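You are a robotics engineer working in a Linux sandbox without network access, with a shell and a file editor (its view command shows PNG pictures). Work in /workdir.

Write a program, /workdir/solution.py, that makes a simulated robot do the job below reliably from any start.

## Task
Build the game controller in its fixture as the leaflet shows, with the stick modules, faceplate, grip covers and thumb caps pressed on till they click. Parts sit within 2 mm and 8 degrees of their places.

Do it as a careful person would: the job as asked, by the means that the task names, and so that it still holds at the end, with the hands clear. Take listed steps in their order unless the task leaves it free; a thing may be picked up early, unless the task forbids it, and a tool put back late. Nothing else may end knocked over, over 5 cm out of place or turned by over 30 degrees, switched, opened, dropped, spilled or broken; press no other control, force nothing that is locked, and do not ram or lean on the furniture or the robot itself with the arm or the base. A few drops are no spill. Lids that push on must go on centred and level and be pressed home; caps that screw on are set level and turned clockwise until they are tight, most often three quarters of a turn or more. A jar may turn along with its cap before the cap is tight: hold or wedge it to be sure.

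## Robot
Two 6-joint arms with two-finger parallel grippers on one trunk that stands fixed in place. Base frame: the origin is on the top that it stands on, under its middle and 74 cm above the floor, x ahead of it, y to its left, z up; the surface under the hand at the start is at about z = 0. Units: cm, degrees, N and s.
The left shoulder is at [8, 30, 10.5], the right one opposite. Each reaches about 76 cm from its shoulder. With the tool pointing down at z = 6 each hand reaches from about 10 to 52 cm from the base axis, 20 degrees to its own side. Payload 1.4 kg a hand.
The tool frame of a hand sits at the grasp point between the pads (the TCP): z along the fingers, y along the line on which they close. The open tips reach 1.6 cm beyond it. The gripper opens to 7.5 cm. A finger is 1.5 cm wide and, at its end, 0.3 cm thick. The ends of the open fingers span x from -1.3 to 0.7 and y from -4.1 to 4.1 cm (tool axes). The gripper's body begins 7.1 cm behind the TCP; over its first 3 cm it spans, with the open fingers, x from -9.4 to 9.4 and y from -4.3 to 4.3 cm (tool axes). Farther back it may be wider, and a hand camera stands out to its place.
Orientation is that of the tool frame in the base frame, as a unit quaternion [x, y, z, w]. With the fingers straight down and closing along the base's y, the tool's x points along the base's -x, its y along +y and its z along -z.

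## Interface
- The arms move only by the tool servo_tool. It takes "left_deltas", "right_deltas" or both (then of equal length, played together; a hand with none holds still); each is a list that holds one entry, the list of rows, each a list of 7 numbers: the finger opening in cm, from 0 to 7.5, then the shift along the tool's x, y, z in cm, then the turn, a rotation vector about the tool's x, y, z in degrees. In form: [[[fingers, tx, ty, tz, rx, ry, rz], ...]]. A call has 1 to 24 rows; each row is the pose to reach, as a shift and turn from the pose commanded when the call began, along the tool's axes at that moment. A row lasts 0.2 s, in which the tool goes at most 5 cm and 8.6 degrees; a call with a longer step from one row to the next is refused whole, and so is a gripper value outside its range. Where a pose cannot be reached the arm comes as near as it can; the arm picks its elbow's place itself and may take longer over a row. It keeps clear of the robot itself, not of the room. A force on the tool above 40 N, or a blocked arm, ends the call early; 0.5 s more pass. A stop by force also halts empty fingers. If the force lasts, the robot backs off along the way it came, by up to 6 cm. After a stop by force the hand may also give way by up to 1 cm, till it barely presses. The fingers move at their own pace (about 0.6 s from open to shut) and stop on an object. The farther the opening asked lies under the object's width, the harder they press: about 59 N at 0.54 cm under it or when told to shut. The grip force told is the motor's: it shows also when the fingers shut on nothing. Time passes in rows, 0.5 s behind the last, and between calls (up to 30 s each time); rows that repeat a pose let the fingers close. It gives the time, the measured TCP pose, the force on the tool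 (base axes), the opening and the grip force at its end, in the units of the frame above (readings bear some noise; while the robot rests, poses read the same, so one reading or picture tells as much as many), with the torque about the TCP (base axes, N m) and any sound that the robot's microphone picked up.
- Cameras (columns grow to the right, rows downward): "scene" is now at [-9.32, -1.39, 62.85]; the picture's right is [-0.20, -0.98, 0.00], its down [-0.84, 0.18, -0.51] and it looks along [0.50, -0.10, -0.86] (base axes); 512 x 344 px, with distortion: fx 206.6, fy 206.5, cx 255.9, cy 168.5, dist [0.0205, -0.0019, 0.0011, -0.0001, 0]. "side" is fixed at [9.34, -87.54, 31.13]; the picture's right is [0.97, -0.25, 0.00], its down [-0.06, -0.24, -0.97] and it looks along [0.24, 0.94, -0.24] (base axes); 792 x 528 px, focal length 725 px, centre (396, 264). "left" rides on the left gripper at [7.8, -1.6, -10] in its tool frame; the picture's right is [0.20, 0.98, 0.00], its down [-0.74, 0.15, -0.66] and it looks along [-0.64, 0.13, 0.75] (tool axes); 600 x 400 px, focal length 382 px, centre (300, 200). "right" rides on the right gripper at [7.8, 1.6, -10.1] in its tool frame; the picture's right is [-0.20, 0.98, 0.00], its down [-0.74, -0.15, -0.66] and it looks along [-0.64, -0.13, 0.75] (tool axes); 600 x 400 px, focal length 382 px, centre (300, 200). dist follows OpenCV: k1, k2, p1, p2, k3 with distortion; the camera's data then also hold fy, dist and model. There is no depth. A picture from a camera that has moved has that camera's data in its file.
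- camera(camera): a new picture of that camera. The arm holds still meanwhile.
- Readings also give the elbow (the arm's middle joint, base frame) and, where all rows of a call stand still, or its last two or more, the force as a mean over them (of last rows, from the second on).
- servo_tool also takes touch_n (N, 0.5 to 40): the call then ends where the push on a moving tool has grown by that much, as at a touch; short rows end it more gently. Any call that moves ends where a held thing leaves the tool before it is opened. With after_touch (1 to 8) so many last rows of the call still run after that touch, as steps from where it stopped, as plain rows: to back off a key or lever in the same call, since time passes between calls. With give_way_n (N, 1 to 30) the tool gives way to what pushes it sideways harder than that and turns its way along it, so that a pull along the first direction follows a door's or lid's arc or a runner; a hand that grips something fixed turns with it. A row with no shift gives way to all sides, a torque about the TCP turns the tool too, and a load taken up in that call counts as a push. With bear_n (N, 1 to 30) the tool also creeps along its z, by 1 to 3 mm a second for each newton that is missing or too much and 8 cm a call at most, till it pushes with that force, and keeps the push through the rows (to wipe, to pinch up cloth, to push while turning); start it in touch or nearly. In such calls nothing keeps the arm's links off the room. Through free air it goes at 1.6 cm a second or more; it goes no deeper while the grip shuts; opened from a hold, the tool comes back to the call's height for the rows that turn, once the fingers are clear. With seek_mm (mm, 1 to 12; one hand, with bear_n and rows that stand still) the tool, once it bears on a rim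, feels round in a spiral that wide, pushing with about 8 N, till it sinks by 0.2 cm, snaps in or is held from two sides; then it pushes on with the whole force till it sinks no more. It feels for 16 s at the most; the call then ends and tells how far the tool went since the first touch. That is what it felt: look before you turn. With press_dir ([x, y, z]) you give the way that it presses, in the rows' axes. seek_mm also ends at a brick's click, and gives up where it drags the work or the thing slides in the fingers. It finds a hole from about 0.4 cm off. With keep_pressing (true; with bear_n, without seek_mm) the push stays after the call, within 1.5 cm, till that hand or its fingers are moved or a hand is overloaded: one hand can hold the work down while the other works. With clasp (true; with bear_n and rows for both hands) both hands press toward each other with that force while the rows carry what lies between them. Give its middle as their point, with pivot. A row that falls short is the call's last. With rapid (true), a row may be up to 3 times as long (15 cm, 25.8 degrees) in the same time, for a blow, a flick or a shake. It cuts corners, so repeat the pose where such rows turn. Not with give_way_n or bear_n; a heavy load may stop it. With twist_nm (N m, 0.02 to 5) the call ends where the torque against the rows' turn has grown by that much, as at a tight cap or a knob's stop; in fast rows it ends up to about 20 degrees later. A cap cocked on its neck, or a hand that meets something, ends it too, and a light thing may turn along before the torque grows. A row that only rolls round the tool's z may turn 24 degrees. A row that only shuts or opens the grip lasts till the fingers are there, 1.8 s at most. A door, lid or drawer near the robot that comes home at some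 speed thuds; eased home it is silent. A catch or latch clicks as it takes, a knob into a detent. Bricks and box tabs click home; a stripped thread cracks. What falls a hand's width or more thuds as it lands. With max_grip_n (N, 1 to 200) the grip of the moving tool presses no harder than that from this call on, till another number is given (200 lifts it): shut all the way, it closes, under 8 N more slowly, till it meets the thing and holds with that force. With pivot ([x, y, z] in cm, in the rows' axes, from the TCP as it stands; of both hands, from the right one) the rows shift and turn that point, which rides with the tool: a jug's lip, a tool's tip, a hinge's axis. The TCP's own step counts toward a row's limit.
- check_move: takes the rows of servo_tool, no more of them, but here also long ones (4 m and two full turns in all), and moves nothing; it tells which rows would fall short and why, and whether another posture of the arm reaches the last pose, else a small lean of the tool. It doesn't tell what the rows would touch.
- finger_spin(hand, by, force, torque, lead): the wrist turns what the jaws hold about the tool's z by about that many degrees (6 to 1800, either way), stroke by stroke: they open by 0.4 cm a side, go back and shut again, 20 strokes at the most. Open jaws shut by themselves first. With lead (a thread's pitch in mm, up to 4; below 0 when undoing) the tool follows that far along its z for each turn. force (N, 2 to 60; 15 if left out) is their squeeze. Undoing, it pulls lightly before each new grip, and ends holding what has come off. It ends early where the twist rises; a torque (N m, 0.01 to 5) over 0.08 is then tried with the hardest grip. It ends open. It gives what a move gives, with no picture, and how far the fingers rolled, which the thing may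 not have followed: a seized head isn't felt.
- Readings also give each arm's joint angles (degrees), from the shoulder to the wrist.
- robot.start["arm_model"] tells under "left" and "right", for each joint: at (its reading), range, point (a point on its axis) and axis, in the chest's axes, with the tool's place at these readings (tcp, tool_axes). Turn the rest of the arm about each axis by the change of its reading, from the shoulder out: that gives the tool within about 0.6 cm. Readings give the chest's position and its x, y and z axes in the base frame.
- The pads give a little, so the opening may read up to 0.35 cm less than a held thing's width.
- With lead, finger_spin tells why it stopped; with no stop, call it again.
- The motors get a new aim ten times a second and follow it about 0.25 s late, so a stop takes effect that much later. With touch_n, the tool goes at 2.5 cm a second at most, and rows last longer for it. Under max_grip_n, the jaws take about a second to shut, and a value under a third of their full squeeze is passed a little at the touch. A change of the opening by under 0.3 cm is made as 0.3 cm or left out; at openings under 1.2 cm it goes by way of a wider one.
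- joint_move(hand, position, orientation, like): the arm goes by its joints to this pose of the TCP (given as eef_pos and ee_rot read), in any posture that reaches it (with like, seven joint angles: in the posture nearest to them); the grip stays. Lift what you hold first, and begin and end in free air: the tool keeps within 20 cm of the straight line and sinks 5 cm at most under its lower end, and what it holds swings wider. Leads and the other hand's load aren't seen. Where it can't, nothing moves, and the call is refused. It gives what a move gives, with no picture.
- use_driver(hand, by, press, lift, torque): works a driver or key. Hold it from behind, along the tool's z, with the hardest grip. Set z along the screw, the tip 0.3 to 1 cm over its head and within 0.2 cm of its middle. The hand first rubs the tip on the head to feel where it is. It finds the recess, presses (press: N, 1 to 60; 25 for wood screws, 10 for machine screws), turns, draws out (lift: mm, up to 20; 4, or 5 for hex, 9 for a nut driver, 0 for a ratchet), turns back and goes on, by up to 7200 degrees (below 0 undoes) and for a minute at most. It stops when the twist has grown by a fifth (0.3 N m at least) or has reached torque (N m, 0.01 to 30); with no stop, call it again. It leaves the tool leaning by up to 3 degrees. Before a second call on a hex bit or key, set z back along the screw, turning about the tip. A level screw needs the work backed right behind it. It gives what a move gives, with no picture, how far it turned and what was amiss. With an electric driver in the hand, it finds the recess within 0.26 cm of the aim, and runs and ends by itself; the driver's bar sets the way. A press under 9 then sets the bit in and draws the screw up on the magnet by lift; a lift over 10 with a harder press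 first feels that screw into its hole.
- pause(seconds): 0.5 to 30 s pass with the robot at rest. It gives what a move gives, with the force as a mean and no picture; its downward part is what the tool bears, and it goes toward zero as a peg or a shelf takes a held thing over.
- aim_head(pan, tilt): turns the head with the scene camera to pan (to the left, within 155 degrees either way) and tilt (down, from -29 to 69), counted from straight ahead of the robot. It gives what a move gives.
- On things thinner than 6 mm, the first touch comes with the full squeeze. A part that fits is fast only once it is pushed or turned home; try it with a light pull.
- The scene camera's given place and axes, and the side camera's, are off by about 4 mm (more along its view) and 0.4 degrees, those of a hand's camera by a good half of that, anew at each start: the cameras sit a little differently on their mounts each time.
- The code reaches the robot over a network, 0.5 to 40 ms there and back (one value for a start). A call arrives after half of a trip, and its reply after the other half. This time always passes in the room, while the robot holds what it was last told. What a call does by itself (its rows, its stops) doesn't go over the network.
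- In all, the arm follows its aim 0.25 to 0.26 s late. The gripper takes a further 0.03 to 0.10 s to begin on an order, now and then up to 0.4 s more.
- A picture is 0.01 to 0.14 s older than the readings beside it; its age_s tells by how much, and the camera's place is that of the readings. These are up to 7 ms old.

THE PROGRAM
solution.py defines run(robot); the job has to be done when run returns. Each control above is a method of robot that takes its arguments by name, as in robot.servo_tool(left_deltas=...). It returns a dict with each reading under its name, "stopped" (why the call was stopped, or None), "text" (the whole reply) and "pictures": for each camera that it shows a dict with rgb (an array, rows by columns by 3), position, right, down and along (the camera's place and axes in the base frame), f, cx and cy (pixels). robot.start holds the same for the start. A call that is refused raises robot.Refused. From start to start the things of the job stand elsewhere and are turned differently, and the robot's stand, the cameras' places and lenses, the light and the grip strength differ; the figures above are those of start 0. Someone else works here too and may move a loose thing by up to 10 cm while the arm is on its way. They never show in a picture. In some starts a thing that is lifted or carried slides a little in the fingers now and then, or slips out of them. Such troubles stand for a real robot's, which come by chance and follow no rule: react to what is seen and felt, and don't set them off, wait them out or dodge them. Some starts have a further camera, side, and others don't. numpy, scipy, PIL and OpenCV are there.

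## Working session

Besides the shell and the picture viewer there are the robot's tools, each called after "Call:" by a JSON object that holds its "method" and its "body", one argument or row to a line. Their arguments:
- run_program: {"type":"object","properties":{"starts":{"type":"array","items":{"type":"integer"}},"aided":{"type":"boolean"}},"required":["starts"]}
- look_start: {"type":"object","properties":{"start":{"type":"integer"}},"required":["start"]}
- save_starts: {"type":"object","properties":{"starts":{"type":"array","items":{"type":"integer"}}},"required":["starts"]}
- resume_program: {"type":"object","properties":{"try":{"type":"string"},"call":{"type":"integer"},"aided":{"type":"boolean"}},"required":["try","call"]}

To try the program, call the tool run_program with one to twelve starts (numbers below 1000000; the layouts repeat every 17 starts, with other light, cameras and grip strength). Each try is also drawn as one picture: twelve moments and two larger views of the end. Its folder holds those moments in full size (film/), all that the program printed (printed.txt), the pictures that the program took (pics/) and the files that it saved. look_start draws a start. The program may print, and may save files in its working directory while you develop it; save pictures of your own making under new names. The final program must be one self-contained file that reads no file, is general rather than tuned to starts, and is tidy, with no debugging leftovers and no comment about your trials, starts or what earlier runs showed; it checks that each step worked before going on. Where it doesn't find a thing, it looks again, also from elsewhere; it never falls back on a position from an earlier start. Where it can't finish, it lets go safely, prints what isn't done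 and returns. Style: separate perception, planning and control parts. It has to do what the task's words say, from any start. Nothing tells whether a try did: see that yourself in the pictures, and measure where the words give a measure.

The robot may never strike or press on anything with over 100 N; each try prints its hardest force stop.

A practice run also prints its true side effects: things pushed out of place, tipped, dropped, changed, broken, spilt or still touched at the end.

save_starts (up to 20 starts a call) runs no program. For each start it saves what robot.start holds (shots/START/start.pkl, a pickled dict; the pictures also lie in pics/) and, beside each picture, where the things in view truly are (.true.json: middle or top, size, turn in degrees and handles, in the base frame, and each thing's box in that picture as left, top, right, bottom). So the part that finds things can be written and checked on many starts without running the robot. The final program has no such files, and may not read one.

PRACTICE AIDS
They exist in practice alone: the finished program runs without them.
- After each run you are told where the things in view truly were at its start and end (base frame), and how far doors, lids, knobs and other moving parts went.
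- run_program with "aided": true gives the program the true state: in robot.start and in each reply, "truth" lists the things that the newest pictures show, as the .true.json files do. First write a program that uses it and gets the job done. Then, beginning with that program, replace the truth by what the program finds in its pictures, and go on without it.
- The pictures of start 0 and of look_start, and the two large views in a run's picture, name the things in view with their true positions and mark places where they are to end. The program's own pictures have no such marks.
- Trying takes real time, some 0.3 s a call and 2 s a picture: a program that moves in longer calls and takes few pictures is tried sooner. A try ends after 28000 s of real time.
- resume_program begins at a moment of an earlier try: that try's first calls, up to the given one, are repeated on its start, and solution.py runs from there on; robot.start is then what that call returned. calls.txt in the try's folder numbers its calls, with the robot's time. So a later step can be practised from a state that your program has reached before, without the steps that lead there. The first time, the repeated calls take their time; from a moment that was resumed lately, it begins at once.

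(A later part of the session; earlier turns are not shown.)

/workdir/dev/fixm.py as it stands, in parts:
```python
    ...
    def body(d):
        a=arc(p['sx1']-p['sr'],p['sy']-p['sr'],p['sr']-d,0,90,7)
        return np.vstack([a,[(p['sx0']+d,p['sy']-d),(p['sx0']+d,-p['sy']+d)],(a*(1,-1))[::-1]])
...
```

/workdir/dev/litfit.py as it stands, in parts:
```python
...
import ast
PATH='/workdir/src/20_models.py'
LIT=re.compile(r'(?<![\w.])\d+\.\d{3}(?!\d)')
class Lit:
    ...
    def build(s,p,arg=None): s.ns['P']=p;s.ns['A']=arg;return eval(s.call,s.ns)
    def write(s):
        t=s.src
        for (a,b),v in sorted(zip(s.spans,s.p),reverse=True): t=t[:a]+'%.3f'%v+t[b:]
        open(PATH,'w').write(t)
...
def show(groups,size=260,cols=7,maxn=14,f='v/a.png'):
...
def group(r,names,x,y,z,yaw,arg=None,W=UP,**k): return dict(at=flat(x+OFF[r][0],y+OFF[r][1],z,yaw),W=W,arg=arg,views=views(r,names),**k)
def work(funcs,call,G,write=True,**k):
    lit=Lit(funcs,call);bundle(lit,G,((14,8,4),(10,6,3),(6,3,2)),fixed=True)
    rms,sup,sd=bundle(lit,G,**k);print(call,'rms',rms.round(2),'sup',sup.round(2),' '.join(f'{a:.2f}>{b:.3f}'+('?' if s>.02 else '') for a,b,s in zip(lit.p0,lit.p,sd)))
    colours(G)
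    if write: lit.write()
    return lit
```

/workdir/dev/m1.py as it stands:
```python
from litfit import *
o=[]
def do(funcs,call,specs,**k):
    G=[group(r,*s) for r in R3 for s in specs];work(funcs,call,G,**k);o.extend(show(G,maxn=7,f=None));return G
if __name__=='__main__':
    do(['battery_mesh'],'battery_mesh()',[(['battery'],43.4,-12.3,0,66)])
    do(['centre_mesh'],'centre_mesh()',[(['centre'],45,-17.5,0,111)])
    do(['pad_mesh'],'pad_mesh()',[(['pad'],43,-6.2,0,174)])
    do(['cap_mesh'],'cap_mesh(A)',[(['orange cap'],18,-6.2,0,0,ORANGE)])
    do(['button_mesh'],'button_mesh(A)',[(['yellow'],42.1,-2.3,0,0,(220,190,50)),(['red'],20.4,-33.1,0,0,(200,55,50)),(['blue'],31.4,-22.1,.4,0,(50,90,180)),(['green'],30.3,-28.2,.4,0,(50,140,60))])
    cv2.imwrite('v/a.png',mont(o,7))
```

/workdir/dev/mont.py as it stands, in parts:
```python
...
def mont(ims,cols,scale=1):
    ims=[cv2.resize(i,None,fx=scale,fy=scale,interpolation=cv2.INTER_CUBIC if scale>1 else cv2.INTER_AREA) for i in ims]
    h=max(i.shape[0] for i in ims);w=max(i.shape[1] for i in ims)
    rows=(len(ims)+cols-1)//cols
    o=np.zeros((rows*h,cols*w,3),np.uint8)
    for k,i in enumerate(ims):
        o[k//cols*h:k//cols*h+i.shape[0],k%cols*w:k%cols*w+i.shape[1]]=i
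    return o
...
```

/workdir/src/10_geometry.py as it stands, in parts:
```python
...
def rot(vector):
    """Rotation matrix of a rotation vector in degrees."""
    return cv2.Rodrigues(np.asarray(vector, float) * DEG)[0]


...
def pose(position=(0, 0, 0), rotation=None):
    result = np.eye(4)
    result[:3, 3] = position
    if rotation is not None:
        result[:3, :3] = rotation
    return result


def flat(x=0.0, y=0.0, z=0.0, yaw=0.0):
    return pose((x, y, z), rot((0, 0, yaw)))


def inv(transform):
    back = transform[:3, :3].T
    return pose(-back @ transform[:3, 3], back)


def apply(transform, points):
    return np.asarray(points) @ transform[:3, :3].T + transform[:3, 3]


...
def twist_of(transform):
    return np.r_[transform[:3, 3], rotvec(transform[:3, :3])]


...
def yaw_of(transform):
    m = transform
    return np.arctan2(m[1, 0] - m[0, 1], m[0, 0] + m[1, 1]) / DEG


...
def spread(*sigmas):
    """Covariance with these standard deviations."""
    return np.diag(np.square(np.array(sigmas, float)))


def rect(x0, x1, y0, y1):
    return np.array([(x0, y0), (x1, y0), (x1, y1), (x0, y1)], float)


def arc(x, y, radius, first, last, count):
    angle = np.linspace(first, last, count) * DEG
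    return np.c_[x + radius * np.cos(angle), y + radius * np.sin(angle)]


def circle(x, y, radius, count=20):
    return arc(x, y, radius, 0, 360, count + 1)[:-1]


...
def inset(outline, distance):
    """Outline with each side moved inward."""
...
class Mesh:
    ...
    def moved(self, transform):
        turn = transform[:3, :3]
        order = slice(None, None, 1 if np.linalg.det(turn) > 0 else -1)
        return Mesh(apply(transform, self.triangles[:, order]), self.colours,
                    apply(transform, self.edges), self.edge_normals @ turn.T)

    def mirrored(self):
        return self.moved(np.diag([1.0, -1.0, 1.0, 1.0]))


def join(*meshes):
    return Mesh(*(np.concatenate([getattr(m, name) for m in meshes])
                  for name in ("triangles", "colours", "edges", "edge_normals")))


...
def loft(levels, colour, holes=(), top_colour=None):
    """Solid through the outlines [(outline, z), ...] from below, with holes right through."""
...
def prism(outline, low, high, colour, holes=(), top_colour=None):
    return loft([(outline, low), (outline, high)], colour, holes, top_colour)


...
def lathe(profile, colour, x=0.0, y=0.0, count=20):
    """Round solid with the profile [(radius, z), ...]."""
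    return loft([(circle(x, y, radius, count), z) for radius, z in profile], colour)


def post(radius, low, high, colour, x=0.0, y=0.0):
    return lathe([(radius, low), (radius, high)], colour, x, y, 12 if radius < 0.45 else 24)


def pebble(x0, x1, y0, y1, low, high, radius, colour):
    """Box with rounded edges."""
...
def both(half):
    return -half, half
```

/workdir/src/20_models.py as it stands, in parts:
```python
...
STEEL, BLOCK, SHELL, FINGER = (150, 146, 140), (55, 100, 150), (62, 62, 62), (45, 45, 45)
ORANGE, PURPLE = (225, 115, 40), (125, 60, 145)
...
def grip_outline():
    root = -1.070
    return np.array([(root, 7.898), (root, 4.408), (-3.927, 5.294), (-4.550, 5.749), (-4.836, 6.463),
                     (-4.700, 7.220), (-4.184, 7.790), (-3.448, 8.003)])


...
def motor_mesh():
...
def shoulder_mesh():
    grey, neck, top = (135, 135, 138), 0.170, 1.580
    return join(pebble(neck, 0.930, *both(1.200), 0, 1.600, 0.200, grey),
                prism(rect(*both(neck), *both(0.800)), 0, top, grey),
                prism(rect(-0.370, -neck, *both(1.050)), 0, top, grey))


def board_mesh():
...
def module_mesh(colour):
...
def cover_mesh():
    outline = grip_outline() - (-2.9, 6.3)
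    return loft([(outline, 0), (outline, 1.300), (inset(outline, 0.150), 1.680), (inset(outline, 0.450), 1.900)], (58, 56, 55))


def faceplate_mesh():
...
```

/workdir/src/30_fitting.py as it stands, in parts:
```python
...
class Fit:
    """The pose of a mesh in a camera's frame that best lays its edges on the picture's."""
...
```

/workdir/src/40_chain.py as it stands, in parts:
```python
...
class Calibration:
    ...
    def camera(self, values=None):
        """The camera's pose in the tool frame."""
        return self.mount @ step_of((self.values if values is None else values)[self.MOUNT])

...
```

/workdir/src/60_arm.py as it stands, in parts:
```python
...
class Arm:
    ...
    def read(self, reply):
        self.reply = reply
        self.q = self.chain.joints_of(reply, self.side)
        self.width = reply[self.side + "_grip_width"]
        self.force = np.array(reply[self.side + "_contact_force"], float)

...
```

View /workdir/dev/v/a.png

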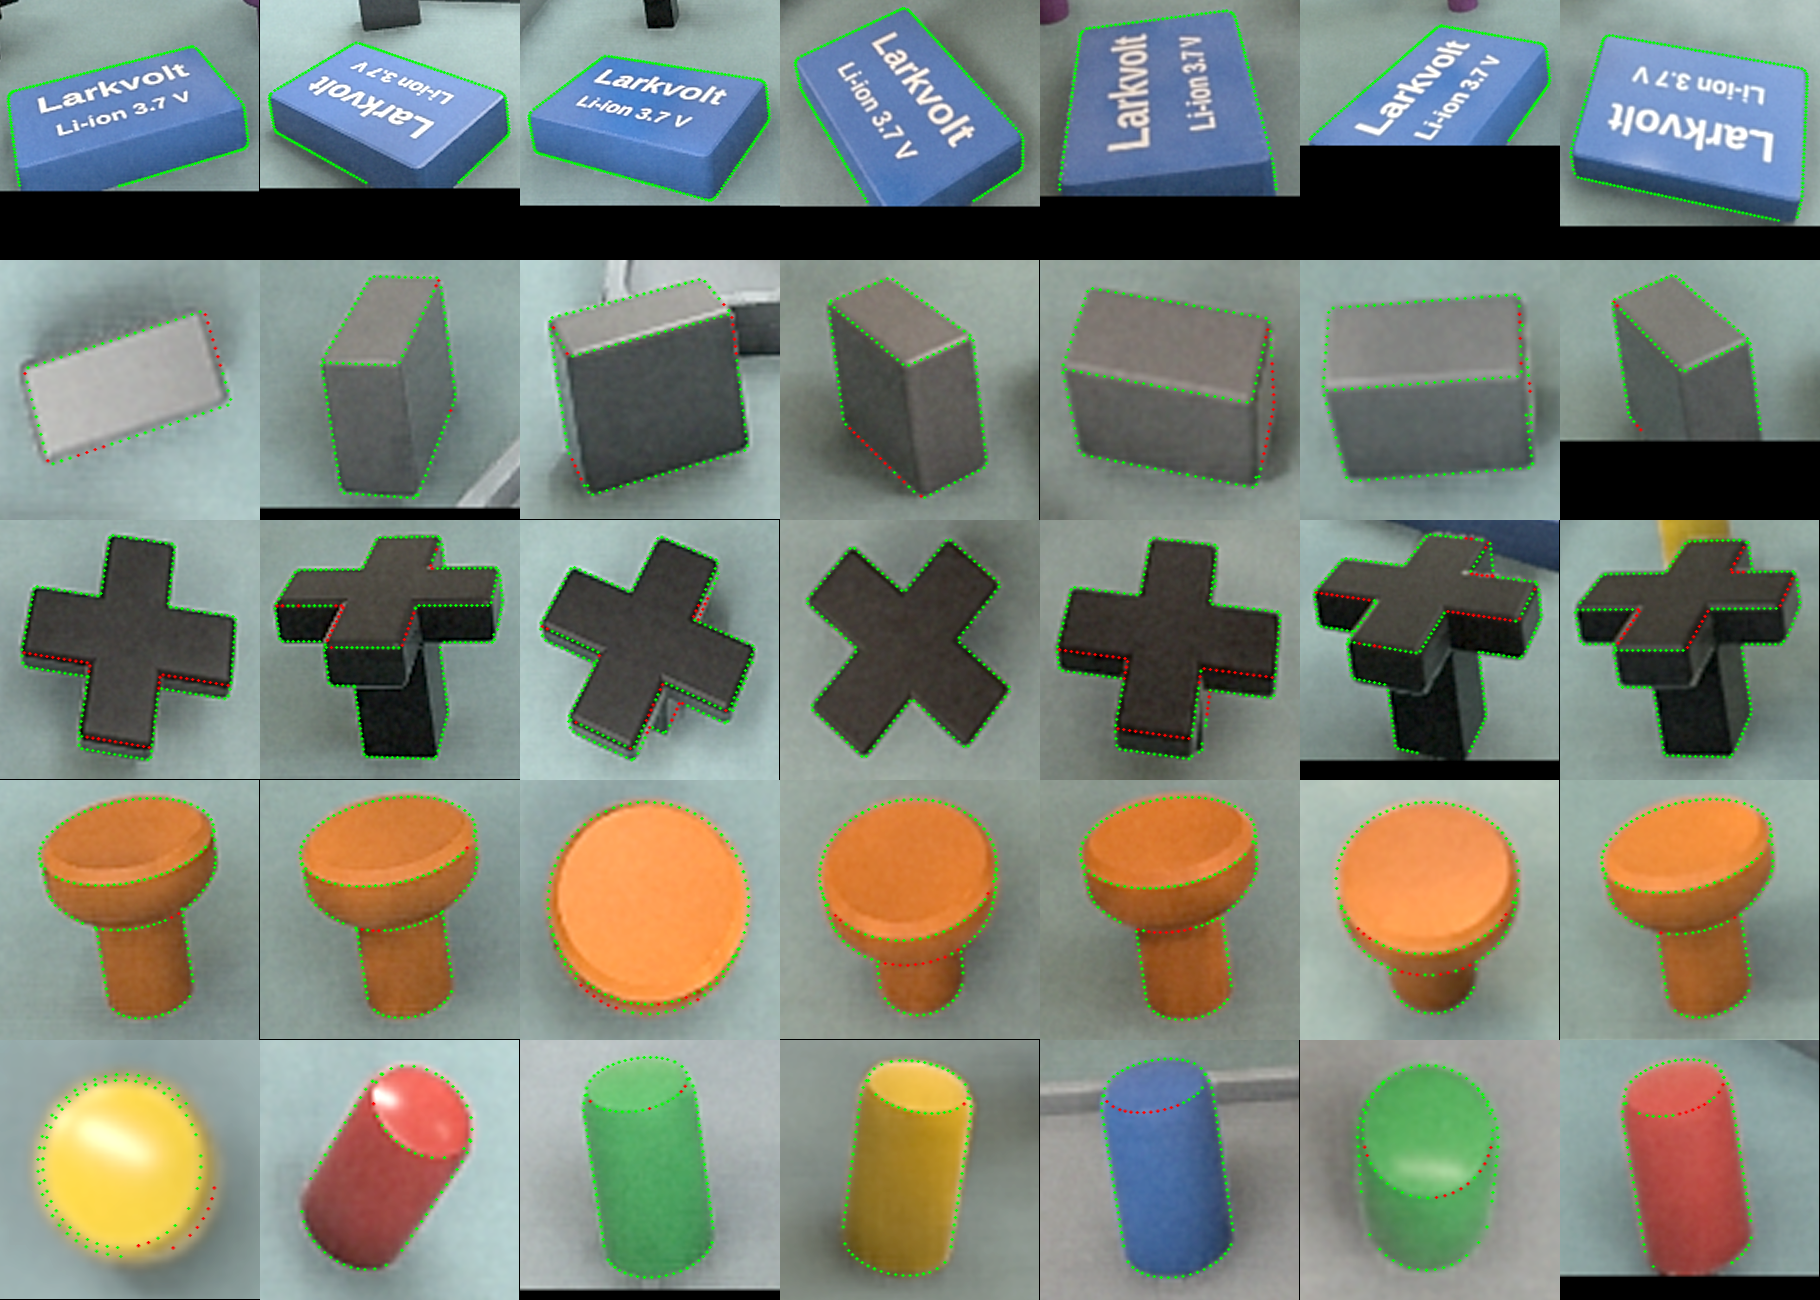

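```bash
cd /workdir/dev && cat > m2.py <<'E'
from m1 import *
def org(x,y,yaw,off): 
    p=apply(flat(x,y,0,yaw),(-off[0],-off[1],0));return p[0],p[1]
def sp(names,x,y,z,yaw,off=(0,0),arg=None): return (names,*org(x,y,yaw+90,off),z,yaw+90,arg)
if __name__=='__main__':
    G=do(['motor_mesh'],'motor_mesh()',[sp(['motor'],19.7,21.7,0,141,(-.31,0)),sp(['motor2'],26.4,32.1,0,128,(-.31,0))])
    G=do(['shoulder_mesh'],'shoulder_mesh()',[sp(['shoulder2'],50,6.1,0,97,(.28,0))])
    G=do(['module_mesh'],'module_mesh(A)',[sp(['orange module'],46.7,-.8,0,-163,arg=ORANGE)])
    G=do(['cover_mesh'],'cover_mesh()',[sp(['left cover'],33.8,20.7,.4,116,(-.05,-.1))])
    cv2.imwrite('v/a.png',mont(o,7))
E
cp ../src/20_models.py /tmp/m.bak; python3 m2.py
```

```text
motor_mesh() rms 0.37 sup 0.71 0.68>0.653 0.80>0.751 1.50>1.394 0.20>0.123 0.72>0.725 0.70>0.721 0.10>0.139 1.40>1.359 1.00>1.063 0.42>0.430 0.95>0.945 1.35>1.364 1.08>1.007
   colour (150, 146, 135) [124. 131. 114.] sd 0.21
   colour (170, 130, 40) [108.  93.  34.] sd 0.12
   colour (150, 146, 140) [76. 78. 66.] sd 0.16
   colour (190, 55, 50) [167.  65.  60.] sd 0.11
shoulder_mesh() rms 0.28 sup 0.71 0.17>0.141 1.58>1.582 0.93>0.887 1.20>1.209 1.60>1.590 0.20>0.217 0.80>0.809 0.37>0.445 1.05>0.987
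   colour (135, 135, 138) [108. 119. 116.] sd 0.23
module_mesh(A) rms 0.34 sup 0.71 1.05>1.059 1.20>1.104 0.30>0.263 0.62>0.665 1.45>1.367 0.40>0.677 0.55>0.693 0.95>0.855 0.45>0.515 0.92>0.924 0.30>0.355 1.12>1.153 0.75>0.771 0.17>0.194 2.20>2.107
   colour (125, 120, 112) [132. 123. 100.] sd 0.26
   colour (150, 146, 140) [152. 144. 123.] sd 0.19
   colour (225, 115, 40) [138.  76.  34.] sd 0.22
cover_mesh() rms 0.23 sup 0.64 1.30>1.296 0.15>0.078 1.68>1.585 0.45>0.236 1.90>1.797
   colour (58, 56, 55) [45. 47. 45.] sd 0.25
```

View /workdir/dev/v/a.png

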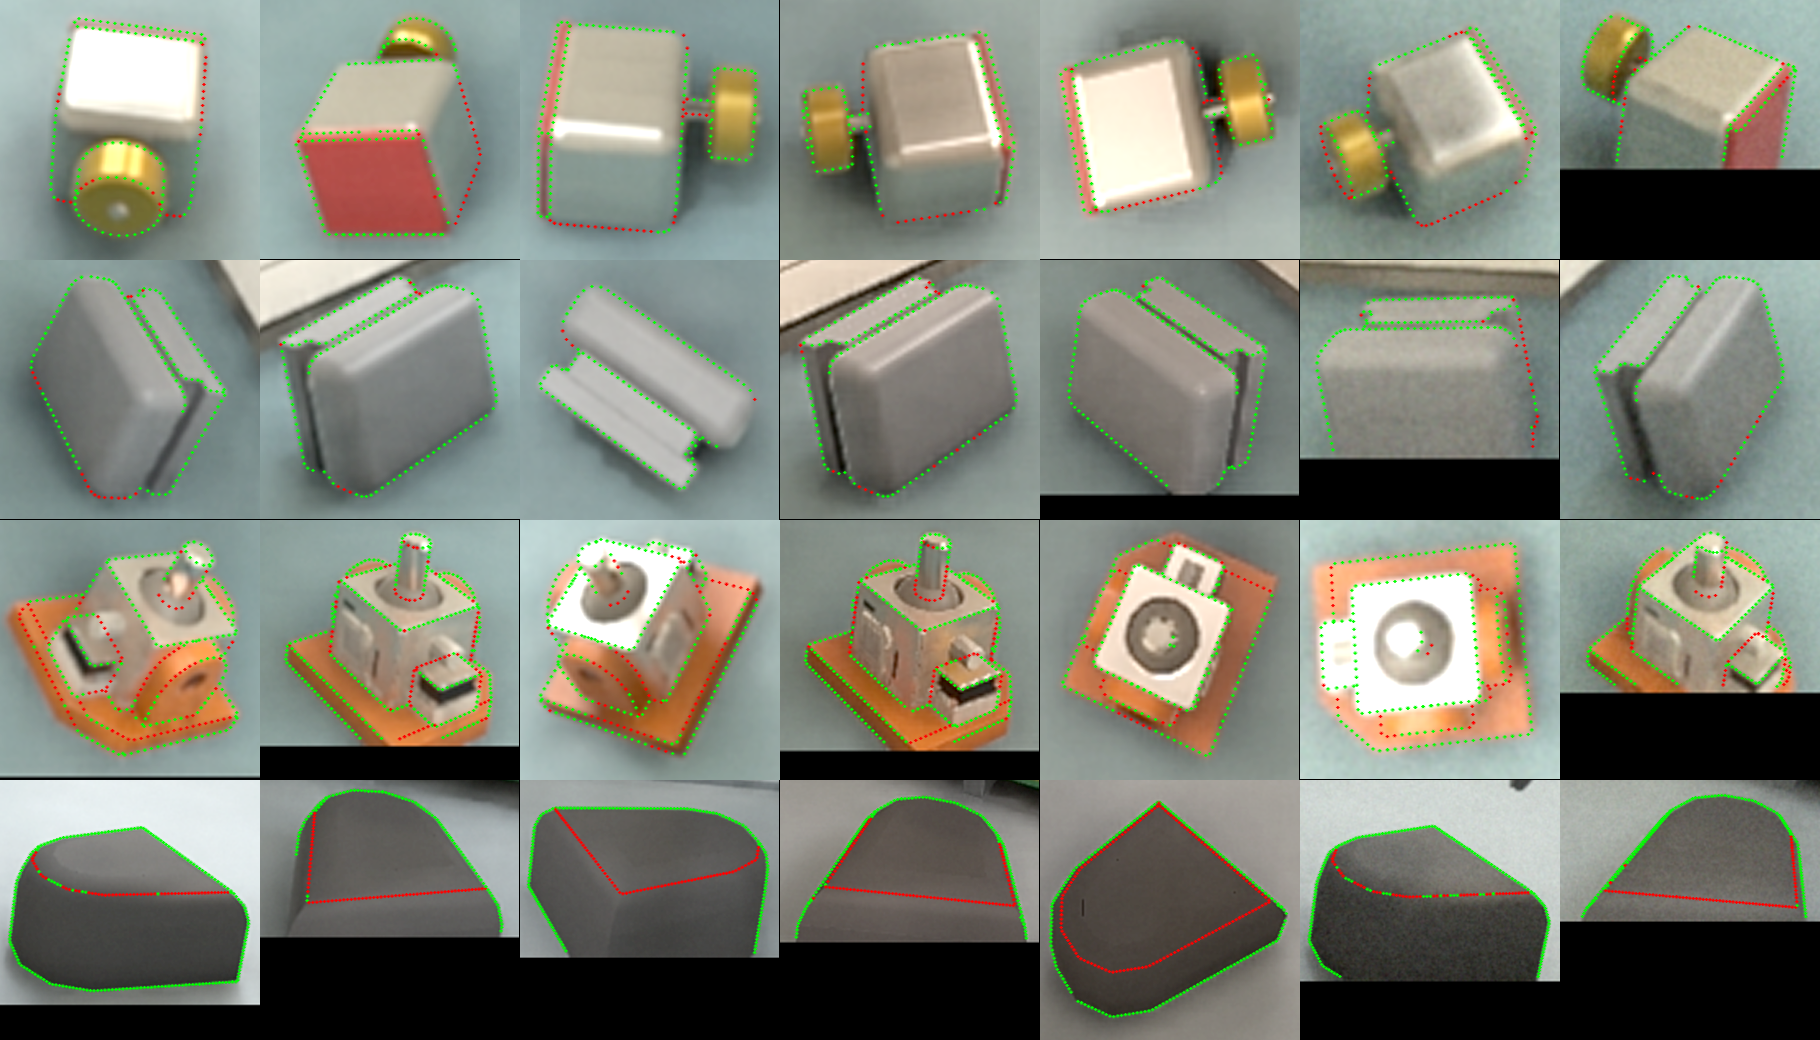

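```bash
cd /workdir/dev && cat > setf.py <<'E'
import re
def setf(name,body,p='/workdir/src/20_models.py'):
    s=open(p).read()+'\n\n'
    s,n=re.subn(r'def %s\(.*?\n\n\n'%name,lambda m:body.strip('\n')+'\n\n\n',s,flags=re.S,count=1);assert n
    open(p,'w').write(s.rstrip('\n')+'\n')
E
python3 - <<'E'
from setf import setf
setf('module_mesh','''
def module_mesh(colour):
    deep, wide, base, cube, top = 1.05, 1.2, 0.300, 0.650, 1.400
    plate = np.array([(-deep, wide), (-deep, -wide), (0.450, -wide), (deep, -0.600), (deep, wide)])
    half = 0.470
    arch = np.vstack([arc(0.850, 0, half, -90, 90, 7), [(base, half), (base, -half)]])
    pot = prism(arch, cube, 0.920, colour).moved(pose(rotation=np.array([[0, 0, 1], [0, -1, 0], [1, 0, 0]])))
    return join(prism(plate, 0, base, colour), prism(rect(*both(cube), *both(cube)), base, top, STEEL, [circle(0, 0, 0.480)]),
                post(0.5, base, top - 0.03, (95, 90, 80)), post(0.190, top - 0.03, 2.130, STEEL), pot, pot.moved(flat(yaw=90)),
                prism(rect(*both(0.330), -1.130, -cube), base, 0.770, (125, 120, 112)))
''')
setf('cover_mesh','''
def cover_mesh():
    outline = inset(grip_outline() - (-2.9, 6.3), 0.100 - 0.1)
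    edge = [(0, 1.300), (0.080, 1.600), (0.240, 1.780), (0.5, 1.860)]
    return loft([(outline, 0)] + [(inset(outline, by), z) for by, z in edge], (48, 49, 47))
''')
setf('motor_mesh','''
def motor_mesh():
    def axle(radius, first, last, height, colour):
        return lathe([(radius, first), (radius, last)], colour, count=16).moved(pose((0, 0, height), rot((0, -90, 0))))

    end, top = 0.660, 1.450
    return join(pebble(*both(end), *both(0.8), 0, top, 0.200, (135, 138, 124)),
                prism(rect(end - 0.05, 0.725, *both(0.720)), 0.120, 1.360, (167, 65, 60)),
                axle(0.07, end, 1.0, 1.000, STEEL), axle(0.430, 0.945, 1.364, 1.010, (150, 120, 35)))
''')
E
cat > m3.py <<'E'
from m2 import *
def seek(lit,names,x,y,arg,n=150,r=.6):
    rg=np.random.default_rng(0);g0=group(R3[0],names,x,y,0,0,arg);m=lit.build(lit.p,arg);best=[]
    for k in range(n):
        T=g0['at']@flat(*rg.uniform(-r,r,2),0,rg.uniform(0,360));v=g0['views'][k%len(g0['views'])]
        f=Fit(v,m,inv(v.camera)@T,spread(1,1,.03,.2,.2,20),v.up,stages=Fit.ROUGH);T=v.camera@f.at
        best.append((np.mean([Fit(u,m,inv(u.camera)@T,spread(.05,.05,.03,.2,.2,1),u.up,stages=((3,1.5,1),)).support for u in g0['views']]),T))
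    s,T=max(best,key=lambda b:b[0]);r=(T[0,3]-.72,T[1,3]+.2,0,yaw_of(T));print(names,s,np.round(r,2));return (names,*r,arg)
if __name__=='__main__':
    G=do(['motor_mesh'],'motor_mesh()',[sp(['motor'],19.7,21.7,0,141,(-.31,0)),sp(['motor2'],26.4,32.1,0,128,(-.31,0))])
    pm=seek(Lit(['module_mesh'],'module_mesh(A)'),['purple module'],17.8,-14,PURPLE)
    G=do(['module_mesh'],'module_mesh(A)',[sp(['orange module'],46.7,-.8,0,-163,arg=ORANGE),pm]);o.extend(show(G[1:2],f=None))
    c='cover_mesh().mirrored() if A else cover_mesh()'
    rc=seek(Lit(['cover_mesh'],c),['right cover'],10.8,-9,1)
    G=do(['cover_mesh'],c,[sp(['left cover'],33.8,20.7,.4,116,(-.05,-.1)),rc])
    cv2.imwrite('v/a.png',mont(o,7))
E
python3 m3.py
```

```text
motor_mesh() rms 0.33 sup 0.74 0.66>0.670 1.45>1.421 0.20>0.275 0.72>0.751 0.72>0.717 0.12>0.116 1.36>1.332 1.00>1.040 0.43>0.428 0.94>0.928 1.36>1.345 1.01>0.988
   colour (135, 138, 124) [124. 131. 114.] sd 0.2
   colour (150, 120, 35) [110.  94.  34.] sd 0.12
   colour (167, 65, 60) [156.  77.  72.] sd 0.11
   colour (150, 146, 140) [103. 105.  91.] sd 0.31
['purple module'] 0.4426774240186228 [ 17.95 -13.39   0.    61.96]
module_mesh(A) rms 0.4 sup 0.61 0.30>0.294 0.65>0.662 1.40>1.407 0.45>0.552 0.60>0.682 0.47>0.471 0.85>0.942 0.92>0.924 0.48>0.468 0.19>0.197 2.13>2.138 0.33>0.355 1.13>1.141 0.77>0.802
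   colour (95, 90, 80) [87. 87. 76.] sd 0.18
   colour (125, 120, 112) [109. 106.  96.] sd 0.34
   colour (150, 146, 140) [128. 132. 119.] sd 0.22
   colour (225, 115, 40) [137.  78.  34.] sd 0.21
   colour (125, 60, 145) [80. 55. 89.] sd 0.12
['right cover'] 0.9441046297585777 [  11.31   -8.75    0.   -161.67]
cover_mesh().mirrored() if A else cover_mesh() rms 0.25 sup 0.66 0.10>0.098 1.30>1.304 0.08>0.073 1.60>1.576 0.24>0.212 1.78>1.789 1.86>1.860?
   colour (48, 49, 47) [45. 48. 46.] sd 0.2
```

View /workdir/dev/v/a.png

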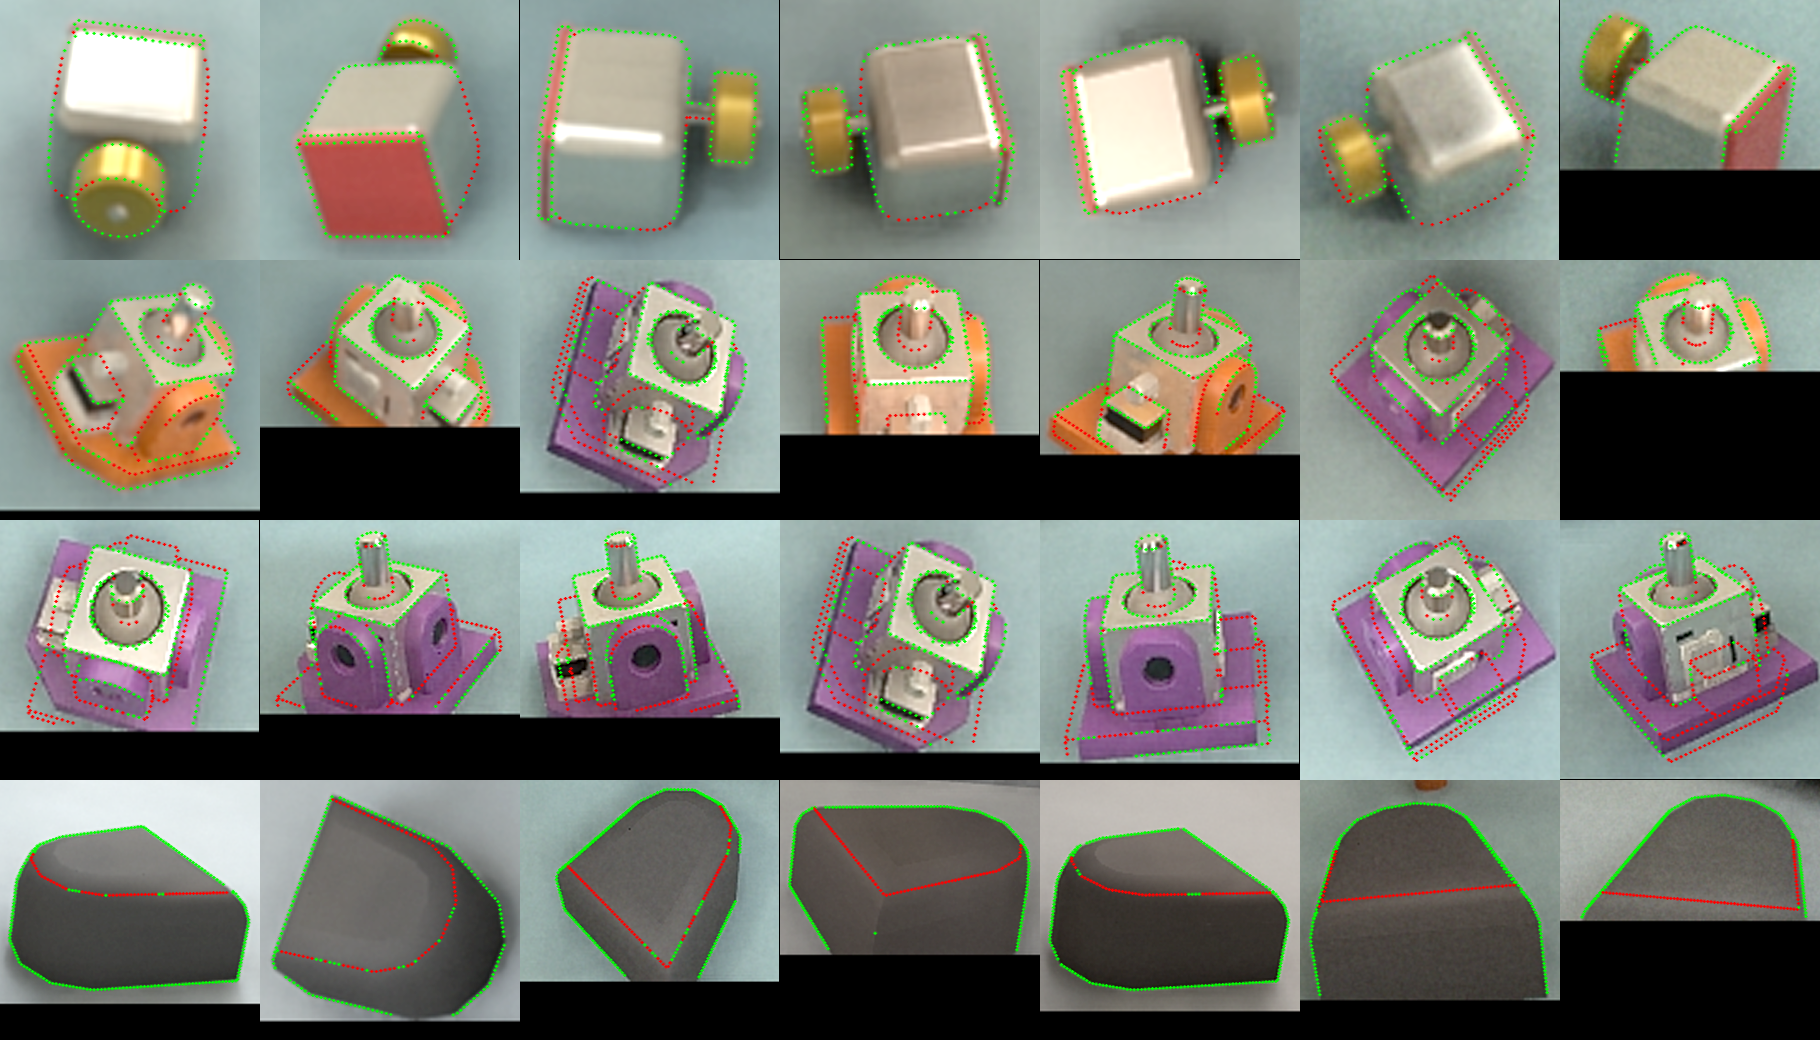

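```bash
cd /workdir/dev && python3 - <<'E'
from setf import setf
setf('cover_mesh','''
def cover_mesh():
    outline = grip_outline() - (-2.9, 6.3)
    edge = [(0, 0), (0, 1.3), (0.07, 1.58), (0.22, 1.77), (0.5, 1.88)]
    return loft([(inset(outline, by), z) for by, z in edge], (46, 48, 46))
''')
E
cat > m4.py <<'E'
from m2 import *
if __name__=='__main__':
    G=do(['module_mesh'],'module_mesh(A)',[sp(['orange module'],46.7,-.8,0,-163,arg=ORANGE),(['purple module'],17.95,-13.39,0,152,PURPLE)]);o[:]=show(G[1:2],f=None)
    cv2.imwrite('v/b.png',mont(o,7));o.clear()
    W=np.linalg.inv(spread(1,1,.3,.5,.5,20))
    G=[group(r,['board','left cover'],41.6-.25,17.2,1.3,0,W=W) for r in R3];work(['board_mesh'],'board_mesh()',G);o+=show(G,600,maxn=3,f=None);print([twist_of(g['at']) for g in G])
    G=[group(r,['faceplate','centre'],40.9-.25,-29.2,.4,0,W=W) for r in R3];work(['faceplate_mesh'],'faceplate_mesh()',G);o+=show(G,600,maxn=3,f=None);print([twist_of(g['at']) for g in G])
    cv2.imwrite('v/a.png',mont(o,3))
E
python3 m4.py
```

```text
module_mesh(A) rms 0.38 sup 0.67 0.29>0.274 0.66>0.662 1.41>1.372 0.55>0.563 0.68>0.704 0.47>0.473 0.94>0.904 0.92>0.926 0.47>0.468 0.20>0.197 2.14>2.103 0.35>0.352 1.14>1.145 0.80>0.775
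   colour (95, 90, 80) [91. 88. 77.] sd 0.18
   colour (125, 120, 112) [118. 112.  95.] sd 0.34
   colour (150, 146, 140) [128. 129. 118.] sd 0.21
   colour (225, 115, 40) [136.  79.  34.] sd 0.21
   colour (125, 60, 145) [76. 52. 88.] sd 0.13
board_mesh() rms 0.32 sup 0.77 0.16>0.160 2.19>2.152? 2.19>2.181? 7.20>7.180 1.30>1.368? 6.40>6.378 1.62>1.584? 3.20>3.189 0.22>0.208 1.28>1.230? 1.42>1.267 1.28>1.229? 1.42>1.475 0.50>0.517? 1.42>1.476 1.28>1.212? 0.65>0.772 1.28>1.208? 1.42>1.265 0.17>0.154 0.46>0.432 0.77>0.793? 2.10>2.098 1.05>1.102 0.96>0.938 0.50>0.496? 5.30>5.289 1.55>1.575 0.96>0.945 0.50>0.503? 5.30>5.305 1.35>1.295? 2.05>2.092? 0.70>0.799 0.96>0.986 1.60>1.589? 0.60>0.605? 0.50>0.488 0.30>0.260 0.13>0.092? 0.50>0.504? 0.27>0.308 0.26>0.234
   colour (40, 40, 38) [45. 47. 41.] sd 0.24
   colour (45, 115, 55) [50. 97. 60.] sd 0.1
   colour (125, 60, 145) [81. 55. 92.] sd 0.38
   colour (150, 146, 140) [135. 142. 122.] sd 0.29
   colour (175, 172, 160) [133. 142. 130.] sd 0.15
   colour (225, 115, 40) [137.  79.  27.] sd 0.29
[array([42.025, 16.979,  1.383, -0.047,  0.144, -0.081]), array([42.062, 16.995,  1.376, -0.05 , -0.005, -0.026]), array([40.985, 17.378,  1.37 , -0.025, -0.163, -0.176])]
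faceplate_mesh() rms 0.22 sup 0.9 2.10>2.068 1.80>1.671 2.85>2.834 7.72>7.773 2.40>2.371 0.17>0.110 0.13>0.149 5.29>5.308 1.20>1.203 0.49>0.499 0.49>0.500 0.50>0.496 0.95>0.947 1.33>1.352 1.15>1.153 2.10>2.103 1.05>1.050 0.60>0.598
   colour (228, 222, 205) [173. 180. 166.] sd 0.18
[array([ 41.323, -29.396,   0.443,   0.001,   0.356,   0.014]), array([ 41.403, -29.362,   0.445,  -0.038,   0.267,   0.059]), array([ 40.36 , -28.868,   0.446,  -0.053,   0.339,   0.043])]
```

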